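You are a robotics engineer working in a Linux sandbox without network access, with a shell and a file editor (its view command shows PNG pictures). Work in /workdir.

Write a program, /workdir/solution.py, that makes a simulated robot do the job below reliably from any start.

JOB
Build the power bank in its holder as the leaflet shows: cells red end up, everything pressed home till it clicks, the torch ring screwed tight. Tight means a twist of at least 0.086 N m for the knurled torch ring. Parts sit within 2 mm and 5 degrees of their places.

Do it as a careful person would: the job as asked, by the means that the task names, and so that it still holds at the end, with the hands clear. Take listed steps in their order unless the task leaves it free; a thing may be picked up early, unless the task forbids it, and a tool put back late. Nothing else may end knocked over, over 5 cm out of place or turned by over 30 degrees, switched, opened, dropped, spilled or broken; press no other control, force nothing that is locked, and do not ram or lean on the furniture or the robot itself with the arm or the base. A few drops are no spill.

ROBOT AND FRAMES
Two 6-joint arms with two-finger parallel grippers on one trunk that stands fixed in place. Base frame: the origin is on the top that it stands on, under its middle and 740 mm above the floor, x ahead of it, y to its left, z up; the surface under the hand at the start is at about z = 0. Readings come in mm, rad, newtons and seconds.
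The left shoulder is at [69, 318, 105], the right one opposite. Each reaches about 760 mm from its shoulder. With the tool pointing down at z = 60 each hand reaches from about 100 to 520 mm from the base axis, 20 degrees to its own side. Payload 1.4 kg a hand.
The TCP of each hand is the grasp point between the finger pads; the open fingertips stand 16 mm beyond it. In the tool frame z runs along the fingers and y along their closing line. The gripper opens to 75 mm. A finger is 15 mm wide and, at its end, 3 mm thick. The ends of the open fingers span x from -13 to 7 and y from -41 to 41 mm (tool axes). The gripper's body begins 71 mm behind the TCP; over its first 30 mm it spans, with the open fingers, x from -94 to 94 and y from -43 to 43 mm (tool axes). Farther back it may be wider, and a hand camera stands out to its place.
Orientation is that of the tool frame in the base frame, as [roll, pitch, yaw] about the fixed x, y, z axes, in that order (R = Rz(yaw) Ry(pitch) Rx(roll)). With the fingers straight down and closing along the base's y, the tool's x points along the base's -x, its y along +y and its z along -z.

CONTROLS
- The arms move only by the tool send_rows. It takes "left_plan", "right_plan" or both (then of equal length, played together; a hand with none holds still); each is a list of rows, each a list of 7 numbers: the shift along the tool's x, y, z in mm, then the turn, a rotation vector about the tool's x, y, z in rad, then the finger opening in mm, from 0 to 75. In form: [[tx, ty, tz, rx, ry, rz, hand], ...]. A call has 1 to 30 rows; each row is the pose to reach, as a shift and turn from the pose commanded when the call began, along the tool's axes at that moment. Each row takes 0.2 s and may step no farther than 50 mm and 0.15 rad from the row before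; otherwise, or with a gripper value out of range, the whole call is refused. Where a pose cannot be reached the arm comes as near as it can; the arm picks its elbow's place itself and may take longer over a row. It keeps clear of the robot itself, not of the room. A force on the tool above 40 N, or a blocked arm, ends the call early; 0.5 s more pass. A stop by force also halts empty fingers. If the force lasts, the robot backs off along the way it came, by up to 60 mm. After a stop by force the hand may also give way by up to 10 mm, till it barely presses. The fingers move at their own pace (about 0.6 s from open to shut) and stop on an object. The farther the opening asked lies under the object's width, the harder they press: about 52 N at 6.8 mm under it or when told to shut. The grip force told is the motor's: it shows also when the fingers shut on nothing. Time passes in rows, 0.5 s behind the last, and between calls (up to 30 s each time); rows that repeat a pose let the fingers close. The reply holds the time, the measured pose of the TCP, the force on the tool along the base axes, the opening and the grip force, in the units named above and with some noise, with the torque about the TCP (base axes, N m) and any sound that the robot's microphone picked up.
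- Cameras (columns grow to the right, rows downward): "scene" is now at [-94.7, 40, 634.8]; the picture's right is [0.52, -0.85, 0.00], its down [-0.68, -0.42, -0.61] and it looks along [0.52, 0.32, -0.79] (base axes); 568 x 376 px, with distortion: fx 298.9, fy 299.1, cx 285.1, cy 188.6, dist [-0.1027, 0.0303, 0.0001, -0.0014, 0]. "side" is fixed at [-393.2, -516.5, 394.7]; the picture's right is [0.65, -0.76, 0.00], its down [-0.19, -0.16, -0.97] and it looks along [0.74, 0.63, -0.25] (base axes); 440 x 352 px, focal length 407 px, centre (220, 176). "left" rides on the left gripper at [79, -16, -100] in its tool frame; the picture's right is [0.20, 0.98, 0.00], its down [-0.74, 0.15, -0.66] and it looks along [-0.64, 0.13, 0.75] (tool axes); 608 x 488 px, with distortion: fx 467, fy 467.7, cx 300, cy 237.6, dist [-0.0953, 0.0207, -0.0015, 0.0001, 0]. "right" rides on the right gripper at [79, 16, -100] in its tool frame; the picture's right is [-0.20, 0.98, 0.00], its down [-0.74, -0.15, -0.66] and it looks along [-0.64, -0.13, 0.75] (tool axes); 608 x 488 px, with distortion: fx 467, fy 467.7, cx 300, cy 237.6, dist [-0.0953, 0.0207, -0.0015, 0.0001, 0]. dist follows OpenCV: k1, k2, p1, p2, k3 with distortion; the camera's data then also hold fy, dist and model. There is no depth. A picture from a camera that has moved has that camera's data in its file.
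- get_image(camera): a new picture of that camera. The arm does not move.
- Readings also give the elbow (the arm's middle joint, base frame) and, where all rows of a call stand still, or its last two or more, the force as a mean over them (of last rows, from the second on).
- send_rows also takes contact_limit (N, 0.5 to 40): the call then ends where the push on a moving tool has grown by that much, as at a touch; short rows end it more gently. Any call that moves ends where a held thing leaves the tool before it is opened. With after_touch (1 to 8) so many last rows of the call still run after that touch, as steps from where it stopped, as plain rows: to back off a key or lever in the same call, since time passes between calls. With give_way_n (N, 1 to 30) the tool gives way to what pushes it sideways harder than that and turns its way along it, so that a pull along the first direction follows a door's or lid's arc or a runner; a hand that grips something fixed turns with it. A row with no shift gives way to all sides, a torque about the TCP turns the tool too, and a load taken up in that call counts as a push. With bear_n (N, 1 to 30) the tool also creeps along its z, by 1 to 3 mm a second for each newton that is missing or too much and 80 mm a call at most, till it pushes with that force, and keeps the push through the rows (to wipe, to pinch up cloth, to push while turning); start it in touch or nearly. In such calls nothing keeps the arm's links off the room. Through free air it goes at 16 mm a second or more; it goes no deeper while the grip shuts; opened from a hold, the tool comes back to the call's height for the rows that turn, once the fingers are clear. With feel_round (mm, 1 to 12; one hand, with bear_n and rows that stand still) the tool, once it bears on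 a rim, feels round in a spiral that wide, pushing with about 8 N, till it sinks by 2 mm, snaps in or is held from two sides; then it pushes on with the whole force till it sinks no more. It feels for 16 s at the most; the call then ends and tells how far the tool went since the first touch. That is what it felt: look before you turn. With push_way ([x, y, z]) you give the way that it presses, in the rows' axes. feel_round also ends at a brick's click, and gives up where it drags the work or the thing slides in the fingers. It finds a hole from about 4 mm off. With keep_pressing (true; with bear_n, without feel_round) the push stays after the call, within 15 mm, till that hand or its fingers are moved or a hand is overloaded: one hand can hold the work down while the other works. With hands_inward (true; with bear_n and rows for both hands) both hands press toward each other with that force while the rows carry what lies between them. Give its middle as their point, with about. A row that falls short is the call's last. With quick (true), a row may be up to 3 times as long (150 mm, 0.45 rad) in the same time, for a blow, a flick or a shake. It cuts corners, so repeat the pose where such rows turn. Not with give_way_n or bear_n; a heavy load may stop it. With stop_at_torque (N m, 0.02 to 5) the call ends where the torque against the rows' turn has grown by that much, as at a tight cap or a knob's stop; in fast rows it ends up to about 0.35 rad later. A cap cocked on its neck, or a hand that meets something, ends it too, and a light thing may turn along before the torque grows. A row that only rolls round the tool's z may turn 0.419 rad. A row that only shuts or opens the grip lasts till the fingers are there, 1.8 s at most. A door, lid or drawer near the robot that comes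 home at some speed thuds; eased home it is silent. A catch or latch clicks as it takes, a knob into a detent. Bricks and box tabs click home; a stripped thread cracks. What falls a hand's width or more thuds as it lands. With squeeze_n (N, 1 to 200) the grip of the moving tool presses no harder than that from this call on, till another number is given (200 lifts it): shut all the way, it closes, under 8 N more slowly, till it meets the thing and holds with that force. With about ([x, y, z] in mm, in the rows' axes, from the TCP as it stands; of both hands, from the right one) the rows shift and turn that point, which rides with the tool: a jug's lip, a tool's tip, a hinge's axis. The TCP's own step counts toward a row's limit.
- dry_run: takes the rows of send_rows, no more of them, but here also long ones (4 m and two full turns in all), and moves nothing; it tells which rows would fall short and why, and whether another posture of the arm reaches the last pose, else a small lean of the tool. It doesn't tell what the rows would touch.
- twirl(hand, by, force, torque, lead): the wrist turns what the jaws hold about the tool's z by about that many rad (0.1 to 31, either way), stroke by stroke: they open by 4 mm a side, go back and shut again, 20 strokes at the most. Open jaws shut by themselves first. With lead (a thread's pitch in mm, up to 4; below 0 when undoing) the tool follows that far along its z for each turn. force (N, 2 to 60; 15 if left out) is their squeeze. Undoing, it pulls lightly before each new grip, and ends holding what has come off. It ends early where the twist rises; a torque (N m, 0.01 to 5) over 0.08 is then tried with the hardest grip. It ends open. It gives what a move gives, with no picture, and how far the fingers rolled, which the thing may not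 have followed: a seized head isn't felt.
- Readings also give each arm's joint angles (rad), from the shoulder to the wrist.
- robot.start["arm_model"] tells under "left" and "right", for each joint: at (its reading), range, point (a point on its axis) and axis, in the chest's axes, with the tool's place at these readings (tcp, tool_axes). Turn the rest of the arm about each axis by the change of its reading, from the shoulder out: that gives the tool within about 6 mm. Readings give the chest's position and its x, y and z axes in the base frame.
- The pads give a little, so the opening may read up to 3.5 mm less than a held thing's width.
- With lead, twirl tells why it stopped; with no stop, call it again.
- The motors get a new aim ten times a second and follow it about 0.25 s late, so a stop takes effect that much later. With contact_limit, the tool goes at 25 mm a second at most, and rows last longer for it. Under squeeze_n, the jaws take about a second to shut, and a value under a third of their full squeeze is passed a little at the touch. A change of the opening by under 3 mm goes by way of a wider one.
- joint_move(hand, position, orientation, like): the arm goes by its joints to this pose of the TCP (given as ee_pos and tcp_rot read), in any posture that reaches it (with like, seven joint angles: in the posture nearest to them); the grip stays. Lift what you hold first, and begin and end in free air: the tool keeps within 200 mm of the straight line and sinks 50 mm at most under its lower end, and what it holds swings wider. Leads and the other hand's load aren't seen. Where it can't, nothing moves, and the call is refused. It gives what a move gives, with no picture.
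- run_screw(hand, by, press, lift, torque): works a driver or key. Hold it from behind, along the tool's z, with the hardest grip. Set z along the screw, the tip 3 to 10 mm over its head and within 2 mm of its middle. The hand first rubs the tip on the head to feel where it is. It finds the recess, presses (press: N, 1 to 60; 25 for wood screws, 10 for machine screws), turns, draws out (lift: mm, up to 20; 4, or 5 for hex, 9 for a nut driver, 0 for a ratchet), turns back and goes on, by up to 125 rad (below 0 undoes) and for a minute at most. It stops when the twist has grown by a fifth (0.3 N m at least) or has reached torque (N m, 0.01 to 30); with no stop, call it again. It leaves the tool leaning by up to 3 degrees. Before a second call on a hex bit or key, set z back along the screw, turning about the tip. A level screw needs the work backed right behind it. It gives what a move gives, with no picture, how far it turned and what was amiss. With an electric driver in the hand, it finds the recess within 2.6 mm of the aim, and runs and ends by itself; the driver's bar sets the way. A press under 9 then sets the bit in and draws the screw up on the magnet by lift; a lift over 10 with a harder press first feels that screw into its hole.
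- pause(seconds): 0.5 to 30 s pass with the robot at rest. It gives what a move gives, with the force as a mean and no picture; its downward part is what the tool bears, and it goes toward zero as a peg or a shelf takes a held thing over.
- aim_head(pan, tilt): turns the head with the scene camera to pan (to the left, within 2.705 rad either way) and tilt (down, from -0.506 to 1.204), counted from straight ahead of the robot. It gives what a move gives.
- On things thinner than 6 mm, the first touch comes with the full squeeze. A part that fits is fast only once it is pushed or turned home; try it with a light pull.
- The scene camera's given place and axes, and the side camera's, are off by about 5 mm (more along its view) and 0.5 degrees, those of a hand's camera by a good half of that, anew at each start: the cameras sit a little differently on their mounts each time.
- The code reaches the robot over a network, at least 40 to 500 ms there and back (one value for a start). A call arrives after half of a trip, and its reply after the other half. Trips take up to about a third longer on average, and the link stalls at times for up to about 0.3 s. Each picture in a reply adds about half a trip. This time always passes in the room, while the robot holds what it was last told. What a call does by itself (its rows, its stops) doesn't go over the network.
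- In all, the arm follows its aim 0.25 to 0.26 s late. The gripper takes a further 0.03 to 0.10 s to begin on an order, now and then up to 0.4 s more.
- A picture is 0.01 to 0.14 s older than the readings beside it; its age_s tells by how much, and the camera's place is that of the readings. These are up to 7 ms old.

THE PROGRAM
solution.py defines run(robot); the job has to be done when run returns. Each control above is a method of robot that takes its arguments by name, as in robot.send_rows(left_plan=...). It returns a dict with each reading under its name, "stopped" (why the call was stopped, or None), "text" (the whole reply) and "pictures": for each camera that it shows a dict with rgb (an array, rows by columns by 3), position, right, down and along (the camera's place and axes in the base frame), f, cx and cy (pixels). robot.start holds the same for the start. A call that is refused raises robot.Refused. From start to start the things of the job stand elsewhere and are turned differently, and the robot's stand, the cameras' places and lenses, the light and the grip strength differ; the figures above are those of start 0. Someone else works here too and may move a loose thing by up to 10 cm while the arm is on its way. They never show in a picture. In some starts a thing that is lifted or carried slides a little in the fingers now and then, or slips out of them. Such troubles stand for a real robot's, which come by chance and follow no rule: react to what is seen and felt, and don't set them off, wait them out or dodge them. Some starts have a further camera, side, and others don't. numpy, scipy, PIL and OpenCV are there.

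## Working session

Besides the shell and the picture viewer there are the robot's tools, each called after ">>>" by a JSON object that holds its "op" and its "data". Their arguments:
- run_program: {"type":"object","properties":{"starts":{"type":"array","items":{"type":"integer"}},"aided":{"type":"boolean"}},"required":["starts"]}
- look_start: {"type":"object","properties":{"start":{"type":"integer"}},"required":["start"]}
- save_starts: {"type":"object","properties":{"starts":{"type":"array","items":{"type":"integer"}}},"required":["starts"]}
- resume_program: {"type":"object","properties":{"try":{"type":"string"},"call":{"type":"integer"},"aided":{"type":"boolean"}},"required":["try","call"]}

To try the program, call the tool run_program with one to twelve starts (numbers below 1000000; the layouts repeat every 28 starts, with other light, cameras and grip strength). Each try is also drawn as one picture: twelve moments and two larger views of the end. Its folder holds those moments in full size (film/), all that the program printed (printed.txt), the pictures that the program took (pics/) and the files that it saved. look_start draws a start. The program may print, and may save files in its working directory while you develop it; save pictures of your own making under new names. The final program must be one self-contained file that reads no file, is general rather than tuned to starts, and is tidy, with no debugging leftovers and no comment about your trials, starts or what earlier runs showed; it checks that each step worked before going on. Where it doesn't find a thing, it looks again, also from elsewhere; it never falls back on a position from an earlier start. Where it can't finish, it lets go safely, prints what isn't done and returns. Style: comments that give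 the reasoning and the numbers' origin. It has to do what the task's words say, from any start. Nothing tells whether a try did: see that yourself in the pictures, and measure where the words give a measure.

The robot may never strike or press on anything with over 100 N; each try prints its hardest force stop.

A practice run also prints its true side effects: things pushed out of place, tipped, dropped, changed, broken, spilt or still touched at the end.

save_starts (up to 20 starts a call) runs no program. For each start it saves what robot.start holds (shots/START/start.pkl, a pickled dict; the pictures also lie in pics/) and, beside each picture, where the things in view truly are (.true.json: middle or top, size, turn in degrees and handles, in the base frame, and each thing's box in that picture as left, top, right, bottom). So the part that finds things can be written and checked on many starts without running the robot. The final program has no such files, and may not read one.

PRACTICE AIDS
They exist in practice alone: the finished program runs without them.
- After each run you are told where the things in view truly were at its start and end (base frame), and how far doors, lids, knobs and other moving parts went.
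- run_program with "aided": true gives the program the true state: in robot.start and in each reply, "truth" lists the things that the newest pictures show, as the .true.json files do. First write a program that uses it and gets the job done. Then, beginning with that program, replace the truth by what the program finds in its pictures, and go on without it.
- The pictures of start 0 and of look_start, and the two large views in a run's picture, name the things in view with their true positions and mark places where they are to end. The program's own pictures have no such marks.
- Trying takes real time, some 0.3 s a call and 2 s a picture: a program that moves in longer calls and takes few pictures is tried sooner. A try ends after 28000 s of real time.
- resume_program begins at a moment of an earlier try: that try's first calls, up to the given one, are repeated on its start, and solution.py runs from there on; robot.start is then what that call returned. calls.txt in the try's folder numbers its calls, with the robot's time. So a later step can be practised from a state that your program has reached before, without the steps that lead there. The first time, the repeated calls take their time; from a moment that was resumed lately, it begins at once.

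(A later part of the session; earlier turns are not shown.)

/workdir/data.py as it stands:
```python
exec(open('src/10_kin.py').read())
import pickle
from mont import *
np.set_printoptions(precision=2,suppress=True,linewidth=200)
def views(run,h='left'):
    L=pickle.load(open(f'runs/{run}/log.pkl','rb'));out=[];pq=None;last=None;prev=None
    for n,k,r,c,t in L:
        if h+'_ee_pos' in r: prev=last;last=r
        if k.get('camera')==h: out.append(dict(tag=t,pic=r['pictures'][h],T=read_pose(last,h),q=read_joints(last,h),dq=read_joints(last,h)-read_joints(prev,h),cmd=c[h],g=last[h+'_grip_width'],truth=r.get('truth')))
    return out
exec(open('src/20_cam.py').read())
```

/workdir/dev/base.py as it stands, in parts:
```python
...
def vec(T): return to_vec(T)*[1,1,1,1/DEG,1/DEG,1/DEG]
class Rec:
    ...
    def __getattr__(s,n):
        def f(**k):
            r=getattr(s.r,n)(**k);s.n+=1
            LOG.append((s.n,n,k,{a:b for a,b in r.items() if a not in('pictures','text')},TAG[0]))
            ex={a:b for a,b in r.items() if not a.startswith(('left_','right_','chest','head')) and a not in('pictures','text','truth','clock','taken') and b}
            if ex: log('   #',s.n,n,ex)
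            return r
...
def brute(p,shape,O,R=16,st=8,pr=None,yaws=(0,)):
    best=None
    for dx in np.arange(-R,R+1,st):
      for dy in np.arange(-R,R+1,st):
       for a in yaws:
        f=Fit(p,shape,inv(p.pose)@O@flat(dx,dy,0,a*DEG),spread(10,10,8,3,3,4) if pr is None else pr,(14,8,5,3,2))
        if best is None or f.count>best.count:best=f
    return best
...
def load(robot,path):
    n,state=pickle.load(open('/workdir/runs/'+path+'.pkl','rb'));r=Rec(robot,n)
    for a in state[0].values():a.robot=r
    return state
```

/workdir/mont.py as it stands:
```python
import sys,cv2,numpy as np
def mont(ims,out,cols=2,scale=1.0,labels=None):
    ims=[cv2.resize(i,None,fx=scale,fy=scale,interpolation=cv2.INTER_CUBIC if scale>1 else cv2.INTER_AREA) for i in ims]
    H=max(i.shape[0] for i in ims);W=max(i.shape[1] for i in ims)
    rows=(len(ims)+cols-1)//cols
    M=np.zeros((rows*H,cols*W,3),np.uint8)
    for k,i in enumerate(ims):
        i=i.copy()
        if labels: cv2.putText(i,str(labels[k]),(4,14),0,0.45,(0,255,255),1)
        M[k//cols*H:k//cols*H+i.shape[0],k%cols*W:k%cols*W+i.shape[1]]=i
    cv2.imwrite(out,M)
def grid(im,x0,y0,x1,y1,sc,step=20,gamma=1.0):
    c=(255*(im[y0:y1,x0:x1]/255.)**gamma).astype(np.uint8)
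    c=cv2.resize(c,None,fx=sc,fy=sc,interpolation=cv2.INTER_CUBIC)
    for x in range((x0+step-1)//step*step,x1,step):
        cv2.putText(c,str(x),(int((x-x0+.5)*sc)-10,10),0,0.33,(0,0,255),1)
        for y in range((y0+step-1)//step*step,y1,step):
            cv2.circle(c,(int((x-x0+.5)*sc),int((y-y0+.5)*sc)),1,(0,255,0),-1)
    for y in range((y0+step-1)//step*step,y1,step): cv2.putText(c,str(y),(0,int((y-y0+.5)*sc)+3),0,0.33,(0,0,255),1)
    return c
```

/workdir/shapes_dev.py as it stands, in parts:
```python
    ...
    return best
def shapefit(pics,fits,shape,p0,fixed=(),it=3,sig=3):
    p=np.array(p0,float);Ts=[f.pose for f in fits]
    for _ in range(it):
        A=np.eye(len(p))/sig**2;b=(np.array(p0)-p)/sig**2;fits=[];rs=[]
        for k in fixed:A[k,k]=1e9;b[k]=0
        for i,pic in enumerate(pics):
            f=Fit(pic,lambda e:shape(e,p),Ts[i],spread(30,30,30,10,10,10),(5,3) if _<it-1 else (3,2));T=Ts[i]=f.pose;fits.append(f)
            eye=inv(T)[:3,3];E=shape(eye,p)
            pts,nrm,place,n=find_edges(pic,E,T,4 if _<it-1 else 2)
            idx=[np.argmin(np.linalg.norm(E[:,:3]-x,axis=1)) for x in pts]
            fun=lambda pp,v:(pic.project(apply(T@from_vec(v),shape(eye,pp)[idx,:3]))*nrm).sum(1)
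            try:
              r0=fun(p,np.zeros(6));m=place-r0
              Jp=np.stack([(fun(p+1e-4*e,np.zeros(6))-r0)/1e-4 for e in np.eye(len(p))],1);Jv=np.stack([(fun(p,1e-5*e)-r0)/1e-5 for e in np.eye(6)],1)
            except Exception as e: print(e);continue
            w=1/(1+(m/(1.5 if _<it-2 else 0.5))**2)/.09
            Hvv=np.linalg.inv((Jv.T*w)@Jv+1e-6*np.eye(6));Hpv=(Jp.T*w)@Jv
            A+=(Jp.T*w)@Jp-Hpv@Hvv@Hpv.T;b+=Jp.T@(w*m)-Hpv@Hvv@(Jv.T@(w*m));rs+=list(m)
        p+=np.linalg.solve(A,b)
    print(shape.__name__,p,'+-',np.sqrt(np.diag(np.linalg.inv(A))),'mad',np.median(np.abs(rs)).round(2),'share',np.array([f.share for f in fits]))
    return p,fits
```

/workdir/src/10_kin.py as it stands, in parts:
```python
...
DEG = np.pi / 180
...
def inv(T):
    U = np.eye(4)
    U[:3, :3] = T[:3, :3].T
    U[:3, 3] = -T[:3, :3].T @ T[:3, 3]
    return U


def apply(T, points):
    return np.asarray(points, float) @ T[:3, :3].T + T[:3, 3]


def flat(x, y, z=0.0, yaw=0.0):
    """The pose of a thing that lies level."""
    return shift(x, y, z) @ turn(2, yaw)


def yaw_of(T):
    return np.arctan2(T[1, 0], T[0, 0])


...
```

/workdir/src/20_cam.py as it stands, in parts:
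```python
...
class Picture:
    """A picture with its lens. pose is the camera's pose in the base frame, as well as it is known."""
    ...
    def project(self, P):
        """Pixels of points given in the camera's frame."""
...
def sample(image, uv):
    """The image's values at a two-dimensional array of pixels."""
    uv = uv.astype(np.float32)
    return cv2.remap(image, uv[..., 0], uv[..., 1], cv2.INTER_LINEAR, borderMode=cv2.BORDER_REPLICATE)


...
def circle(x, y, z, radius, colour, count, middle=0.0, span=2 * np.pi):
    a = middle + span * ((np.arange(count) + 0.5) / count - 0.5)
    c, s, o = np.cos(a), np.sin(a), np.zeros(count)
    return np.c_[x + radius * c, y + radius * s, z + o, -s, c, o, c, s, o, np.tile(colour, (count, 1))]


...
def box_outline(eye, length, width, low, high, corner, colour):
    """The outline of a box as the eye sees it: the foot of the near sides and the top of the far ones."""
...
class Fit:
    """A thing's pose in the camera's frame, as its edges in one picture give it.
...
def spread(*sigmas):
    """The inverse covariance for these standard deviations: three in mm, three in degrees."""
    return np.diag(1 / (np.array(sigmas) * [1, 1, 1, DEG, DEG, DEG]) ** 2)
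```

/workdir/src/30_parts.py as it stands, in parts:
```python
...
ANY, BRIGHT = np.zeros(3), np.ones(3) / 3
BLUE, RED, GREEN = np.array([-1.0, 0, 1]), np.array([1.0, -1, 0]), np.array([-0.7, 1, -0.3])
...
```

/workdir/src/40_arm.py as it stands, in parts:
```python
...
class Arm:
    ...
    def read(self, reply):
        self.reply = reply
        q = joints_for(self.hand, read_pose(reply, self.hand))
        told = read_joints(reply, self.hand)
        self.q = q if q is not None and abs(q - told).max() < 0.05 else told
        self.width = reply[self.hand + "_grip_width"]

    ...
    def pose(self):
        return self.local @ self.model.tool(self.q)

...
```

```bash
cd /workdir; sed -i "s/and a not in('pictures','text','truth','clock','taken') and b}/and a not in('pictures','text','truth','clock','taken') and 'joints allow' not in a and b}/" dev/base.py; grep -v "joints allow" runs/009_start0/log.txt | tail -n +13 | cut -c1-170
cat > off.py <<'E'
import glob
for _f in sorted(glob.glob('/workdir/src/*.py'))+['/workdir/dev/base.py']: exec(compile(open(_f).read(),_f,'exec'))
from mont import *
from scipy.optimize import least_squares
log=print
def getlog(run): return pickle.load(open(glob.glob(f'/workdir/runs/{run}')[0]+'/log.pkl','rb'))
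def topic(v):
    p=Picture.__new__(Picture);p.rgb=v['rgb'];p.height,p.width=p.rgb.shape[:2];p.focal,p.centre,p.dist,p.pose=v['focal'],v['centre'],v['dist'],v['pose']
    p.smooth=cv2.GaussianBlur(p.rgb.astype(np.float32),(0,0),0.7);p.clear=np.unpackbits(v['clear']).reshape(p.height,p.width)>0;p.v=v;return p
def pics(run,tag=None): return [topic(v) for v in getlog(run)[1] if tag is None or v['tag'].startswith(tag)]
def draw(p,shape,T,fit=None,sc=2,size=None,crop=True):
    uv=p.project(apply(T,shape(inv(T)[:3,3])[:,:3]))
    lo=np.clip(uv.min(0)-15,0,[p.width-10,p.height-10]);hi=np.clip(uv.max(0)+15,lo+10,[p.width,p.height])
    if not crop: lo=np.zeros(2);hi=np.array([p.width,p.height])
    if size: sc=size/(hi-lo).max()
    im=p.rgb[:,:,::-1].copy();im[~p.clear]=im[~p.clear]*0.7+[40,0,0]
    im=cv2.resize(im,None,fx=sc,fy=sc,interpolation=cv2.INTER_CUBIC)
    for u in uv: cv2.circle(im,tuple(np.rint(((u+.5)*sc-.5)*16).astype(int).tolist()),16,(255,0,255),-1,cv2.LINE_AA,4)
    if fit is not None and fit.count:
        for u in p.project(apply(T,fit.points)): cv2.circle(im,tuple(np.rint(((u+.5)*sc-.5)*16).astype(int).tolist()),16,(0,255,255),-1,cv2.LINE_AA,4)
    lo=lo*sc;hi=hi*sc
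    return im[int(lo[1]):int(hi[1]),int(lo[0]):int(hi[0])][::-1,::-1].copy()
_s=open('/workdir/shapes_dev.py').read();exec(_s[_s.index('def shapefit'):])
E
cat > t4.py <<'E'
from off import *
O={'red':flat(451,546,12,-87*DEG),'board':flat(198,473,0,143*DEG),'grey':flat(184,348,0,-113*DEG),'orange':flat(156,134,0,58*DEG),'cell':flat(404,355),'cover':flat(507,405,0,5*DEG),'ring':flat(505,303),'reflector':flat(549,168),'sleeve':flat(488,47,0,60*DEG)}
import sys
ims=[];R={}
for n in O:
    sh=globals()[n+'_edges'];P=pics('009_start0',n)
    T=O[n]
    if n in('cover','sleeve') and P:
        T=P[0].pose@brute(P[0],sh,T,10,10,spread(10,10,2,1,1,10),range(0,180,15)).pose
    F=[brute(p,sh,T,8,4,spread(8,8,2,.7,.7,3)) for p in P]
    R[n]=[f.pose for f in F]
    for p,f in zip(P,F): print(n,round(f.share,2),vec(p.pose@f.pose))
    ims+=[draw(p,sh,f.pose,f,size=330) for p,f in list(zip(P,F))[:2]]
pickle.dump(R,open('fit9.pkl','wb'))
mont(ims,'v/a.png',6)
E
time python3 t4.py
```

```text
saved s0 13
goal
nudge [ 0.    0.    0.    0.   -0.27  0.18] [ 0.06  0.06 -0.04  0.09  0.03  0.05]
nudge [ 0.    0.    0.    0.   -0.3   0.13] [ 0.06  0.07 -0.02  0.02  0.02  0.06]
nudge [ 0.    0.    0.    0.   -0.31  0.07] [-0.14 -0.01  0.02  0.02 -0.41  0.2 ]
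nudge [ 0.    0.    0.   -0.08  0.09 -0.13] [ 0.13 -0.02 -0.05  0.05  0.11 -0.3 ]
left [-0.04 -0.18  0.42 -0.12 -0.02  0.17] [-0.3  -0.55 -0.65 -0.64 -0.79 -0.38  0.3   0.55  0.65  0.55  0.54  0.55]
goal
nudge [ 0.    0.    0.   -0.63 -0.31  0.  ] [-0.07 -0.09  0.14 -0.94 -0.24 -0.03]
nudge [ 0.    0.    0.    0.31 -0.08  0.  ] [ 0.08  0.06  0.02  0.19 -0.11  0.03]
nudge [0.   0.   0.   0.12 0.   0.  ] [-0.01 -0.04  0.06  0.01 -0.06 -0.1 ]
nudge [0.   0.   0.   0.11 0.09 0.12] [-0.1   0.03 -0.06  0.19  0.1   0.09]
left [ 0.75  0.52 -0.5  -0.07 -0.01  0.03] [-0.3  -0.55 -0.65 -0.49 -0.82 -0.38  0.3   0.55  0.65  0.66  0.53  0.57]
goal
nudge [ 0.    0.    0.   -0.37 -0.27 -0.16] [-0.07  0.03  0.04 -0.4  -0.33 -0.09]
nudge [ 0.    0.    0.    0.    0.   -0.07] [ 0.   -0.    0.03 -0.1  -0.14 -0.23]
nudge [0.   0.   0.   0.13 0.2  0.16] [-0.09 -0.02 -0.    0.12  0.27  0.43]
nudge [ 0.    0.    0.    0.   -0.07 -0.27] [-0.01  0.01  0.01  0.04  0.01 -0.22]
left [-0.99 -0.12 -0.7  -0.03 -0.09 -0.05] [-0.3  -0.55 -0.65 -0.46 -0.84 -0.35  0.3   0.55  0.65  0.67  0.47  0.42]
goal
nudge [ 0.21  0.52 -0.06  0.68 -0.33  0.18] [ 0.17  0.55  0.04  0.13 -0.52  0.22]
nudge [ 0.    0.   -0.11  0.56  0.18  0.  ] [ 0.04  0.04 -0.16  0.45  0.09  0.01]
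nudge [ 0.   -0.07  0.    0.11  0.1   0.  ] [ 0.05 -0.01  0.01  0.    0.   -0.05]
nudge [ 0.   -0.06  0.    0.11  0.1   0.  ] [-0.08 -0.09  0.01  0.13  0.07  0.02]
left [ 0.03  0.02  0.04 -0.03  0.02 -0.02] [-0.3  -0.58 -0.69 -0.46 -0.71 -0.35  0.33  0.53  0.65  0.95  0.63  0.39]
goal
nudge [ 0.45  0.   -0.37 -0.46 -0.23  0.11] [ 0.54  0.07 -0.57 -0.38 -0.11  0.18]
nudge [-0.09  0.    0.19 -0.08 -0.12 -0.07] [-0.13 -0.08  0.78 -0.37 -0.09 -0.06]
nudge [ 0.    0.   -0.58  0.29  0.    0.  ] [ 0.05  0.03 -0.25  0.24 -0.11 -0.05]
nudge [ 0.    0.   -0.33  0.    0.09  0.  ] [-0.1   0.01 -0.09  0.04  0.17 -0.01]
left [ 0.09  0.01 -0.24  0.01 -0.08  0.05] [-0.27 -0.58 -0.86 -0.37 -0.81 -0.36  0.27  0.53  0.5   0.99  0.57  0.34]
goal
nudge [-0.5  -0.1  -0.08  0.27  0.11  0.18] [-0.62 -0.02 -0.01  0.27  0.18  0.09]
nudge [ 0.11 -0.09 -0.07  0.   -0.08  0.09] [ 0.25 -0.13 -0.09  0.01 -0.11  0.15]
nudge [-0.14  0.    0.    0.    0.   -0.07] [-0.08  0.07 -0.06 -0.01 -0.18 -0.37]
nudge [0.   0.   0.07 0.   0.22 0.3 ] [-0.14 -0.06  0.2   0.06  0.29  0.42]
left [ 0.08  0.04 -0.13 -0.06 -0.07 -0.11] [-0.23 -0.61 -0.9  -0.37 -0.79 -0.21  0.17  0.53  0.41  0.99  0.47  0.28]
grey (70, 15, 0, 200) the arm was stopped: left hand out of reach, approached as far as the arm can
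grey (0, 5, 0, 190) the arm was stopped: left hand out of reach, approached as far as the arm can
grey (0, 15, 0, 160) the arm was stopped: left hand out of reach, approached as far as the arm can
grey (100, 0, 0, 200) the arm was stopped: left hand out of reach, approached as far as the arm can
red 1.0 [455.58 547.71  17.27   0.12  -0.63 -86.95]
red 1.0 [455.63 547.03  16.15   0.79  -0.13 -87.31]
red 1.0 [455.47 547.65  16.37   1.07   0.   -87.07]
red 1.0 [455.56 547.48  15.58   0.94  -0.02 -87.27]
red 1.0 [454.3  548.54  16.07   1.3    0.15 -86.84]
board 0.65 [197.99 487.73 -10.57  -1.29   0.32 145.07]
board 0.62 [201.16 478.43   0.68   0.19   0.73 143.48]
board 0.61 [203.51 484.89  -5.52   1.01  -7.24 145.2 ]
board 0.61 [201.66 477.43   1.17   4.72   0.11 146.1 ]
board 0.65 [201.97 476.7   -2.43   0.96   0.1  144.42]
board 0.61 [200.19 478.62   0.78  -0.94  -1.79 143.79]
grey 0.98 [ 185.15  350.41    0.21   -0.22    0.32 -113.22]
orange 1.0 [154.19 132.76   1.91  -0.01   1.11  58.18]
orange 1.0 [154.51 133.21   0.83  -0.06   0.91  58.36]
orange 1.0 [153.85 133.27   1.01   0.07   1.08  58.12]
orange 0.95 [153.78 132.9    2.32  -0.2    1.02  58.05]
orange 0.92 [153.61 133.82   0.01   0.07   1.66  58.29]
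orange 1.0 [154.88 133.36   1.28  -0.45   1.21  58.41]
cell 0.8 [407.7  355.21   0.81   0.16  -0.1   -0.02]
cell 0.8 [407.04 354.57   1.04   0.35  -0.52  -0.07]
cell 0.7 [407.16 355.61   2.08   0.23  -0.93   0.21]
cell 0.7 [407.77 355.1    1.    -0.11  -0.63  -0.  ]
cell 0.84 [405.68 355.88   0.07  -0.04  -0.13  -0.  ]
cell 0.88 [407.35 355.96   1.05   0.22  -0.08  -0.01]
cover 0.59 [500.73 402.77   5.85   1.38  -0.04  18.74]
cover 0.62 [503.48 405.18  -0.34   1.    -1.16  18.56]
cover 0.67 [501.98 406.61   2.17   0.62  -0.98  18.76]
cover 0.56 [498.89 407.45   7.11   0.79   0.86  17.91]
cover 0.59 [501.34 407.7    4.99  -0.52  -0.27  18.55]
cover 0.43 [504.47 403.06   8.21   2.    -1.75  18.67]
ring 0.96 [502.36 304.31  -1.83  -0.72   0.44  -0.03]
ring 0.96 [502.47 303.43  -2.35  -0.     0.7    0.14]
ring 0.92 [502.48 305.44  -1.51   0.22   0.77  -0.08]
ring 0.96 [502.05 302.03  -2.5    0.79   0.52   0.24]
ring 0.94 [500.37 303.19  -3.63   0.9   -0.45   1.93]
ring 0.97 [499.91 306.67  -2.98  -0.84  -0.64   2.31]
reflector 0.91 [551.86 166.35  -0.48   0.52  -0.85   0.  ]
reflector 0.62 [553.3  165.71   0.53  -0.38  -0.11  -0.14]
reflector 0.73 [550.6  165.82   1.55  -0.99  -0.07   0.05]
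sleeve 1.0 [497.11  48.74   1.66  -1.3    1.63  77.76]
sleeve 0.93 [497.84  51.3    1.29  -1.     0.61  78.36]
real	0m16.862s
user	0m16.705s
sys	0m0.214s
```

View /workdir/v/a.png

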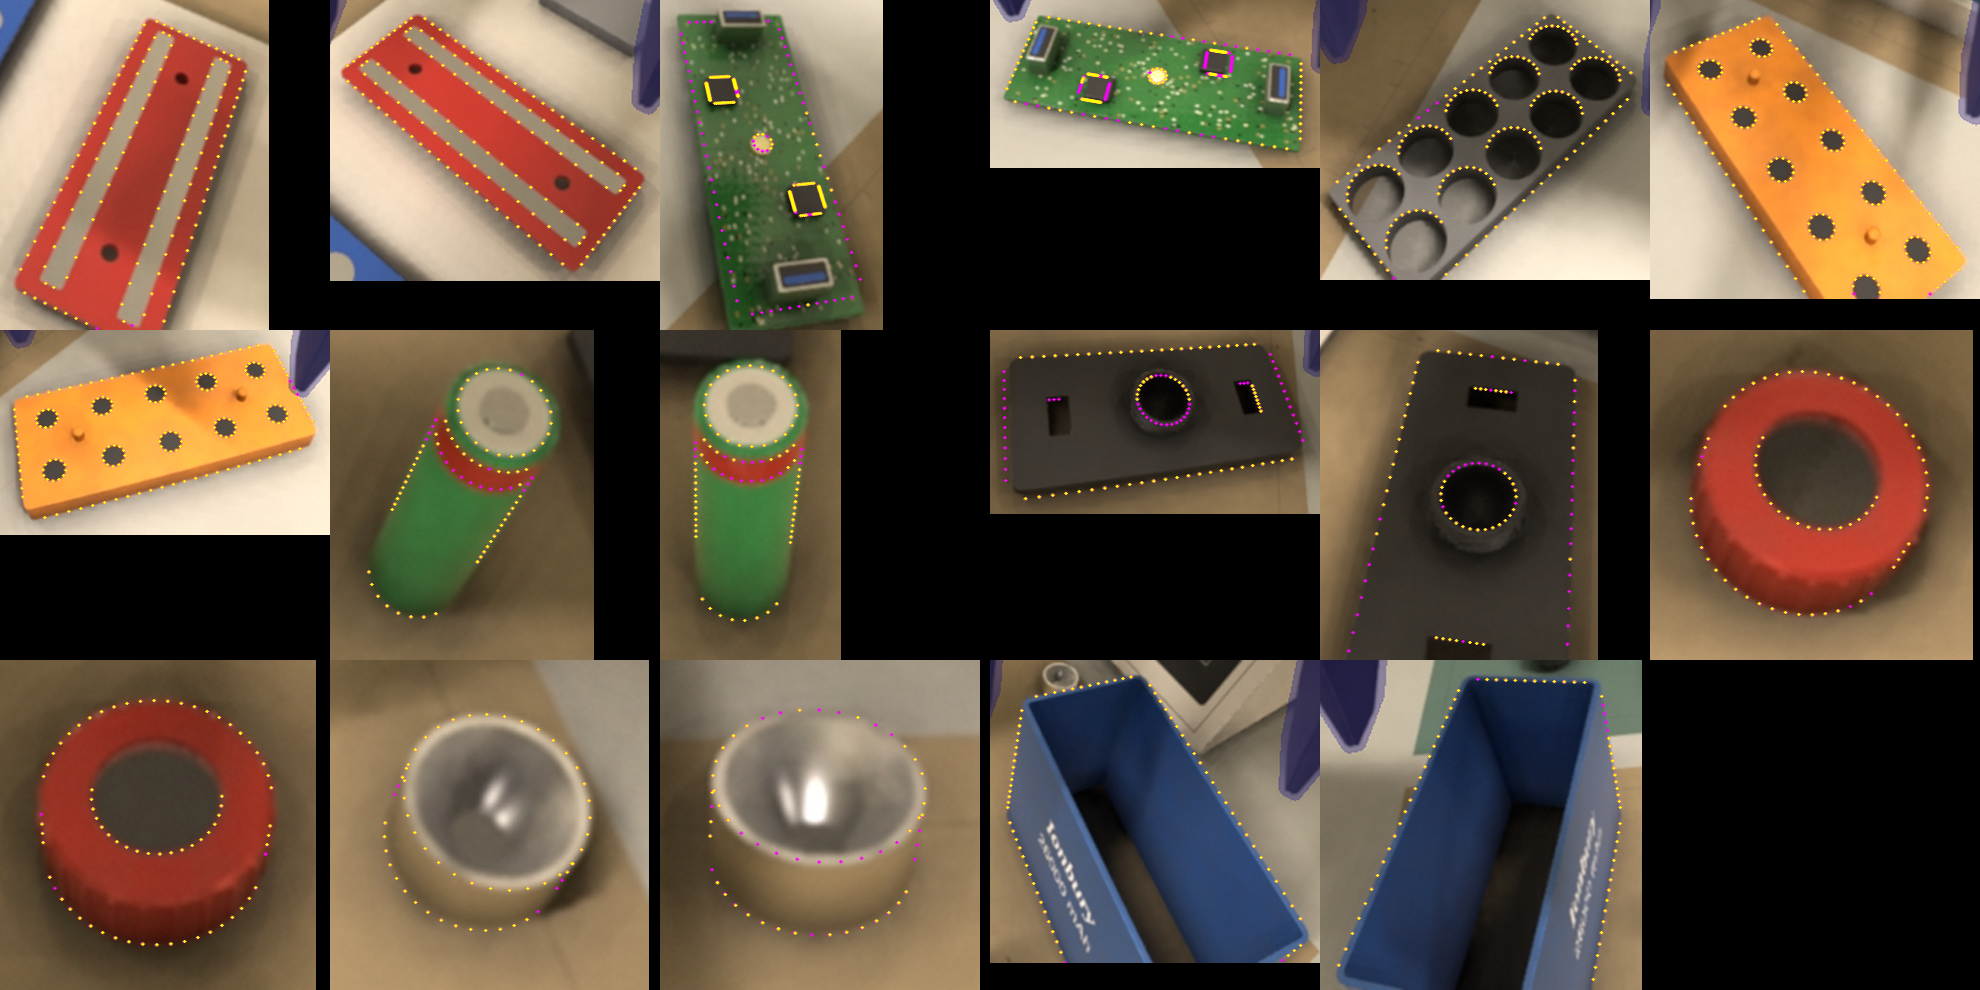

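```bash
cd /workdir && cat > t5.py <<'E'
from off import *
R=pickle.load(open('fit9.pkl','rb'));ims=[]
for n,fx,p0 in(('red',(4,),None),('board',(0,),(98,36,4.4,6,20,9,8,7.5,3,40,5.5,13.2,14)),('orange',(),None),('cell',(0,),None),('cover',(0,3),(115,53,6,9,40,7,15,10.5,17)),('ring',(0,),None),('reflector',(0,),None),('sleeve',(2,),None),('grey',(),None)):
    sh=globals()[n+'_edges'];P=pics('009_start0',n);p0=p0 or sh.__defaults__[0]
    W=[p.pose@T for p,T in zip(P,R[n])];m=np.median([w[:3,3] for w in W],0);O=flat(m[0],m[1],m[2] if n!='board' else 1,np.median([yaw_of(w) for w in W]))
    F=[Fit(p,lambda e:sh(e,p0),inv(p.pose)@O,spread(1,1,.3,.3,.3,1),(10,8,6)) for p in P]
    pp,F=shapefit(P,F,sh,p0,fx,6)
    C=np.array([p.pose[:3,3] for p in P]);D=np.array([p.pose[:3,:3]@f.pose[:3,3] for p,f in zip(P,F)])
    if len(P)>2:
        s=-((C-C.mean(0))*(D-D.mean(0))).sum()/((D-D.mean(0))**2).sum();print('   scale',round(s,4),(C+D).mean(0),(C+s*D).mean(0),(C+s*D).std(0))
    if n in('board','cover','cell'): ims+=[draw(p,lambda e:sh(e,pp),f.pose,f,size=400) for p,f in list(zip(P,F))[:4]]
mont(ims,'v/a.png',4)
E
time python3 t5.py
```

```text
red_edges [99.6  37.55 92.36  6.29 10.5 ] +- [0.19 0.03 0.19 0.02 0.  ] mad 0.11 share [1.   1.   0.99 0.99 1.  ]
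   scale 0.9973 [455.69 547.89  15.37] [455.5  547.8   15.79] [0.52 0.43 0.42]
board_edges [98.   35.33  3.68  5.89 18.38  9.17  8.31  8.33  3.06 40.    5.5  13.2  14.  ] +- [0.   0.08 1.73 1.73 0.02 0.02 0.03 1.73 0.02 3.   3.   3.   3.  ] mad 0.35 share [0.66 0.69 0.68 0.76 0.8  0.75]
   scale 1.0078 [200.63 478.53   2.45] [200.87 478.94   1.16] [0.91 0.96 1.87]
orange_edges [106.85  43.8    3.97   9.98] +- [0.04 0.03 0.01 0.05] mad 0.11 share [1.   1.   1.   0.95 0.98 1.  ]
   scale 0.999 [154.01 133.28   1.55] [153.98 133.32   1.72] [0.38 0.36 0.95]
cell_edges [ 9.    7.2  62.63 54.02 61.83] +- [0.   0.03 0.68 0.65 0.72] mad 0.1 share [0.92 0.93 0.95 0.91 0.88 0.91]
   scale 1.0202 [405.9  355.03   6.68] [407.04 355.32   2.19] [0.65 0.51 0.49]
cover_edges [115.    52.37   1.7    9.    39.58   8.54  15.88   9.98  16.63] +- [0.   0.11 0.25 0.   0.05 0.1  0.11 0.02 0.11] mad 0.16 share [0.78 0.75 0.86 0.8  0.74 0.6 ]
   scale 1.0147 [501.73 404.87   4.47] [502.43 405.1    1.97] [0.74 0.73 1.63]
ring_edges [16.    8.94 12.24] +- [0.   0.03 0.14] mad 0.18 share [0.92 0.94 0.86 0.97 0.94 0.96]
   scale 0.9787 [501.92 304.24  -3.42] [500.81 304.14   0.3 ] [0.43 1.07 0.52]
reflector_edges [10.    9.    9.39] +- [0.  3.  0.1] mad 0.61 share [0.82 0.73 0.73]
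   scale 0.9891 [551.4  163.57   1.37] [550.46 163.82   3.01] [1.96 1.3  3.82]
sleeve_edges [113.98  51.42  80.  ] +- [0.68 0.32 0.  ] mad 0.13 share [1.   0.93]
grey_edges [106.68  44.02   9.3    9.85] +- [0.11 0.12 0.04 0.34] mad 0.1 share [0.98]
real	0m4.488s
user	0m4.511s
sys	0m0.167s
```

View /workdir/v/a.png

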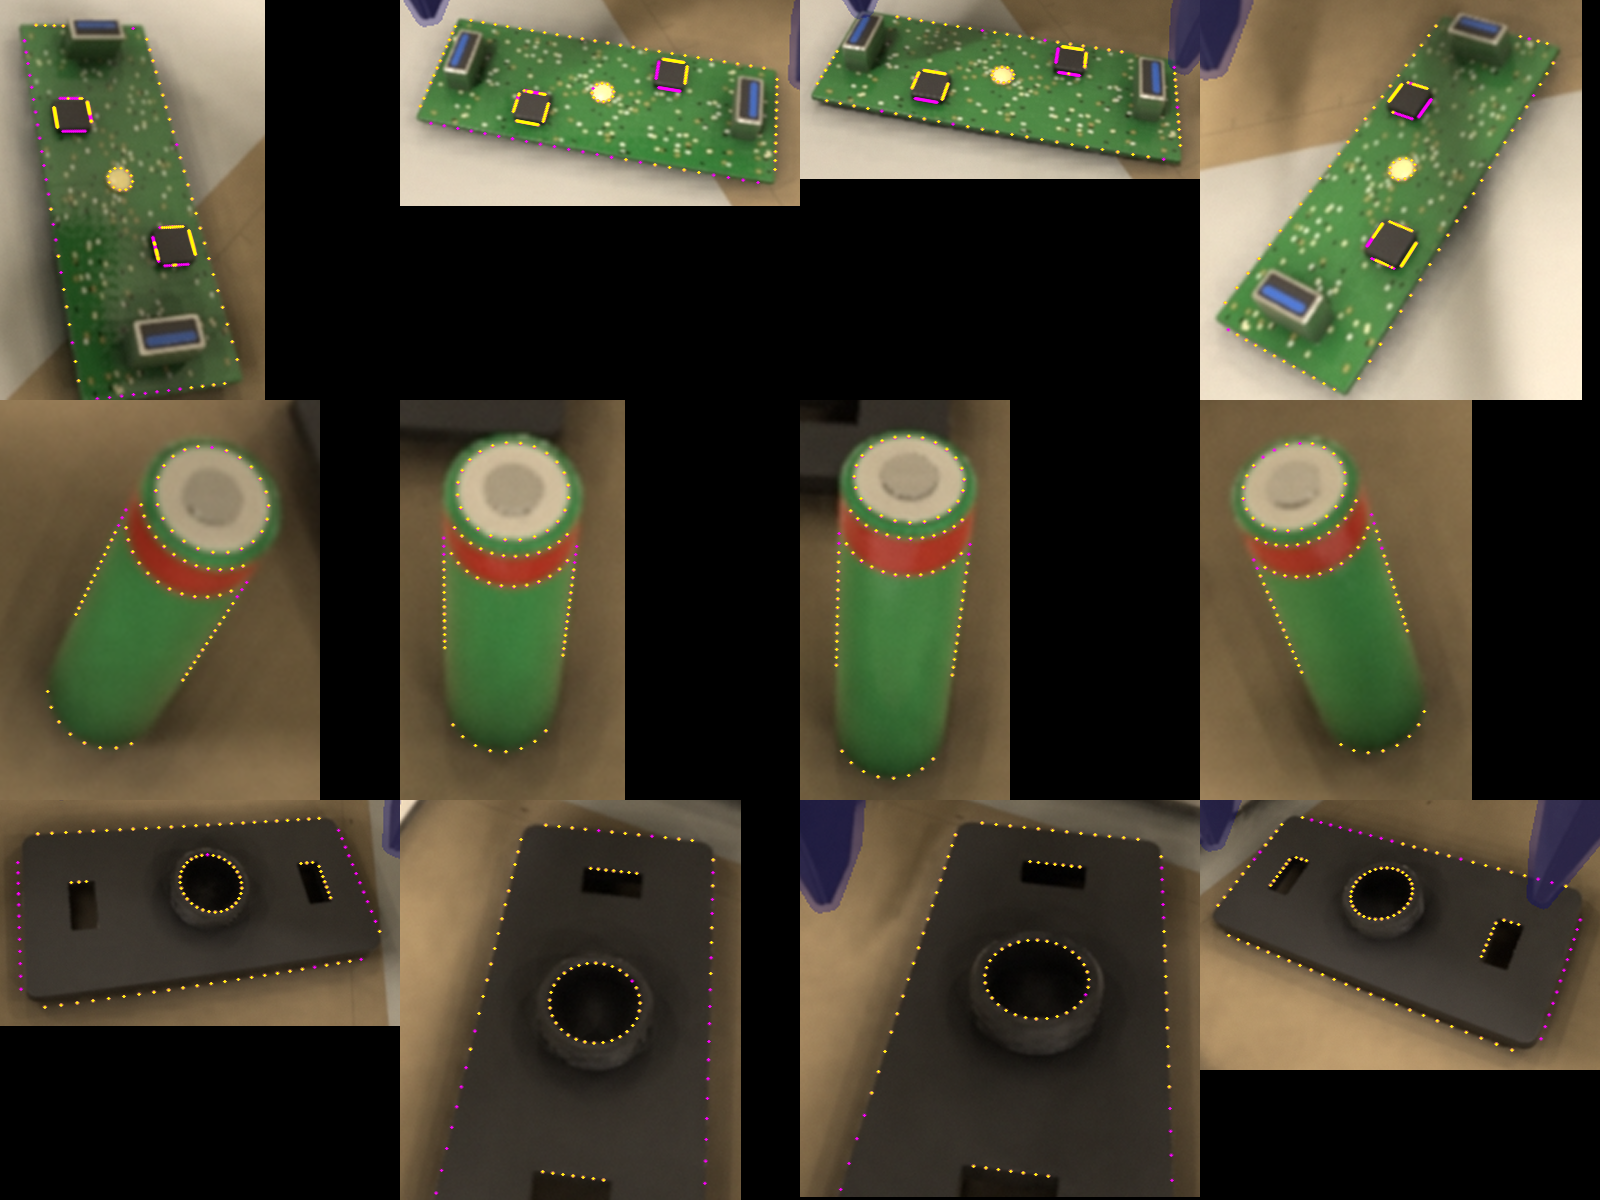

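```bash
cd /workdir && cat > t6.py <<'E'
from off import *
R=pickle.load(open('fit9.pkl','rb'));ims=[]
for gam in(1,1.5,2.2):
  for n,fx,p0 in(('red',(4,),None),('orange',(),None),('grey',(),None)):
    sh=globals()[n+'_edges'];P=pics('009_start0',n);p0=p0 or sh.__defaults__[0]
    for p in P: p.smooth=cv2.GaussianBlur((255*(p.rgb/255.)**gam).astype(np.float32),(0,0),0.7)
    F=[Fit(p,lambda e:sh(e,p0),T,spread(1,1,.3,.3,.3,1),(3,)) for p,T in zip(P,R[n])]
    pp,F=shapefit(P,F,sh,p0,fx,3)
# rectified views
def rect(p,T,z,L=130,W=66,s=6):
    x,y=np.meshgrid((np.arange(L*s)+.5)/s-L/2,W/2-(np.arange(W*s)+.5)/s)
    im=sample(p.rgb,p.project(apply(T,np.stack([x,y,0*x+z],-1))))[:,:,::-1]
    im=(255*(im/255.)**.6).astype(np.uint8)
    for a in range(-60,61,10):
        for b in range(-30,31,10): cv2.circle(im,(int((a+L/2)*s),int((W/2-b)*s)),1,(0,0,255),-1)
    return im
P=pics('009_start0','board')
sh=lambda e:np.vstack(box_outline(e,98,36,4.4,6,2,2*GREEN))
for p in (P[1],P[3]):
    f=brute(p,sh,flat(200.8,478.9,1,144*DEG),2,2,spread(3,3,2,1,1,2));print(f.share,vec(p.pose@f.pose));ims.append(rect(p,f.pose,6))
P=pics('009_start0','cover')
sh=lambda e:np.vstack(box_outline(e,114.6,51.6,5,9,4,-BRIGHT))
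for p in (P[0],P[3]):
    f=brute(p,sh,flat(502,405,1,18.5*DEG),2,2,spread(3,3,4,1,1,2));print(f.share,vec(p.pose@f.pose));ims.append(rect(p,f.pose,9))
mont(ims,'v/a.png',2)
E
time python3 t6.py
```

```text
red_edges [99.66 37.54 92.44  6.29 10.5 ] +- [0.19 0.03 0.19 0.02 0.  ] mad 0.11 share [1.   1.   0.99 0.99 1.  ]
orange_edges [106.86  43.81   3.97   9.98] +- [0.04 0.03 0.01 0.05] mad 0.11 share [1.   1.   1.   0.95 0.97 1.  ]
grey_edges [106.72  44.05   9.31   9.77] +- [0.11 0.12 0.04 0.34] mad 0.1 share [0.98]
red_edges [99.69 37.6  92.22  6.15 10.5 ] +- [0.19 0.03 0.19 0.02 0.  ] mad 0.09 share [1.   0.97 0.99 0.95 1.  ]
orange_edges [106.91  43.88   4.03  10.03] +- [0.04 0.03 0.01 0.05] mad 0.12 share [1.   1.   1.   0.94 0.95 1.  ]
grey_edges [106.62  43.99   9.37  10.05] +- [0.11 0.12 0.04 0.34] mad 0.12 share [0.98]
red_edges [99.78 37.69 92.05  5.95 10.5 ] +- [0.2  0.04 0.19 0.02 0.  ] mad 0.1 share [1.   0.91 0.94 0.88 1.  ]
orange_edges [106.91  43.86   4.11  10.19] +- [0.04 0.04 0.01 0.06] mad 0.15 share [1.   1.   1.   0.93 0.94 1.  ]
grey_edges [106.63  44.02   9.45  10.18] +- [0.11 0.12 0.04 0.34] mad 0.11 share [0.97]
0.9583333333333334 [200.94 478.04   0.53   0.62  -0.92 143.56]
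0.8888888888888888 [201.41 477.75   0.17   0.27  -0.72 143.24]
0.5138888888888888 [501.18 400.99   9.93   0.91  -0.58  18.5 ]
0.4927536231884058 [496.89 407.3    8.43  -0.37  -0.42  18.29]
real	0m3.113s
user	0m3.133s
sys	0m0.166s
```

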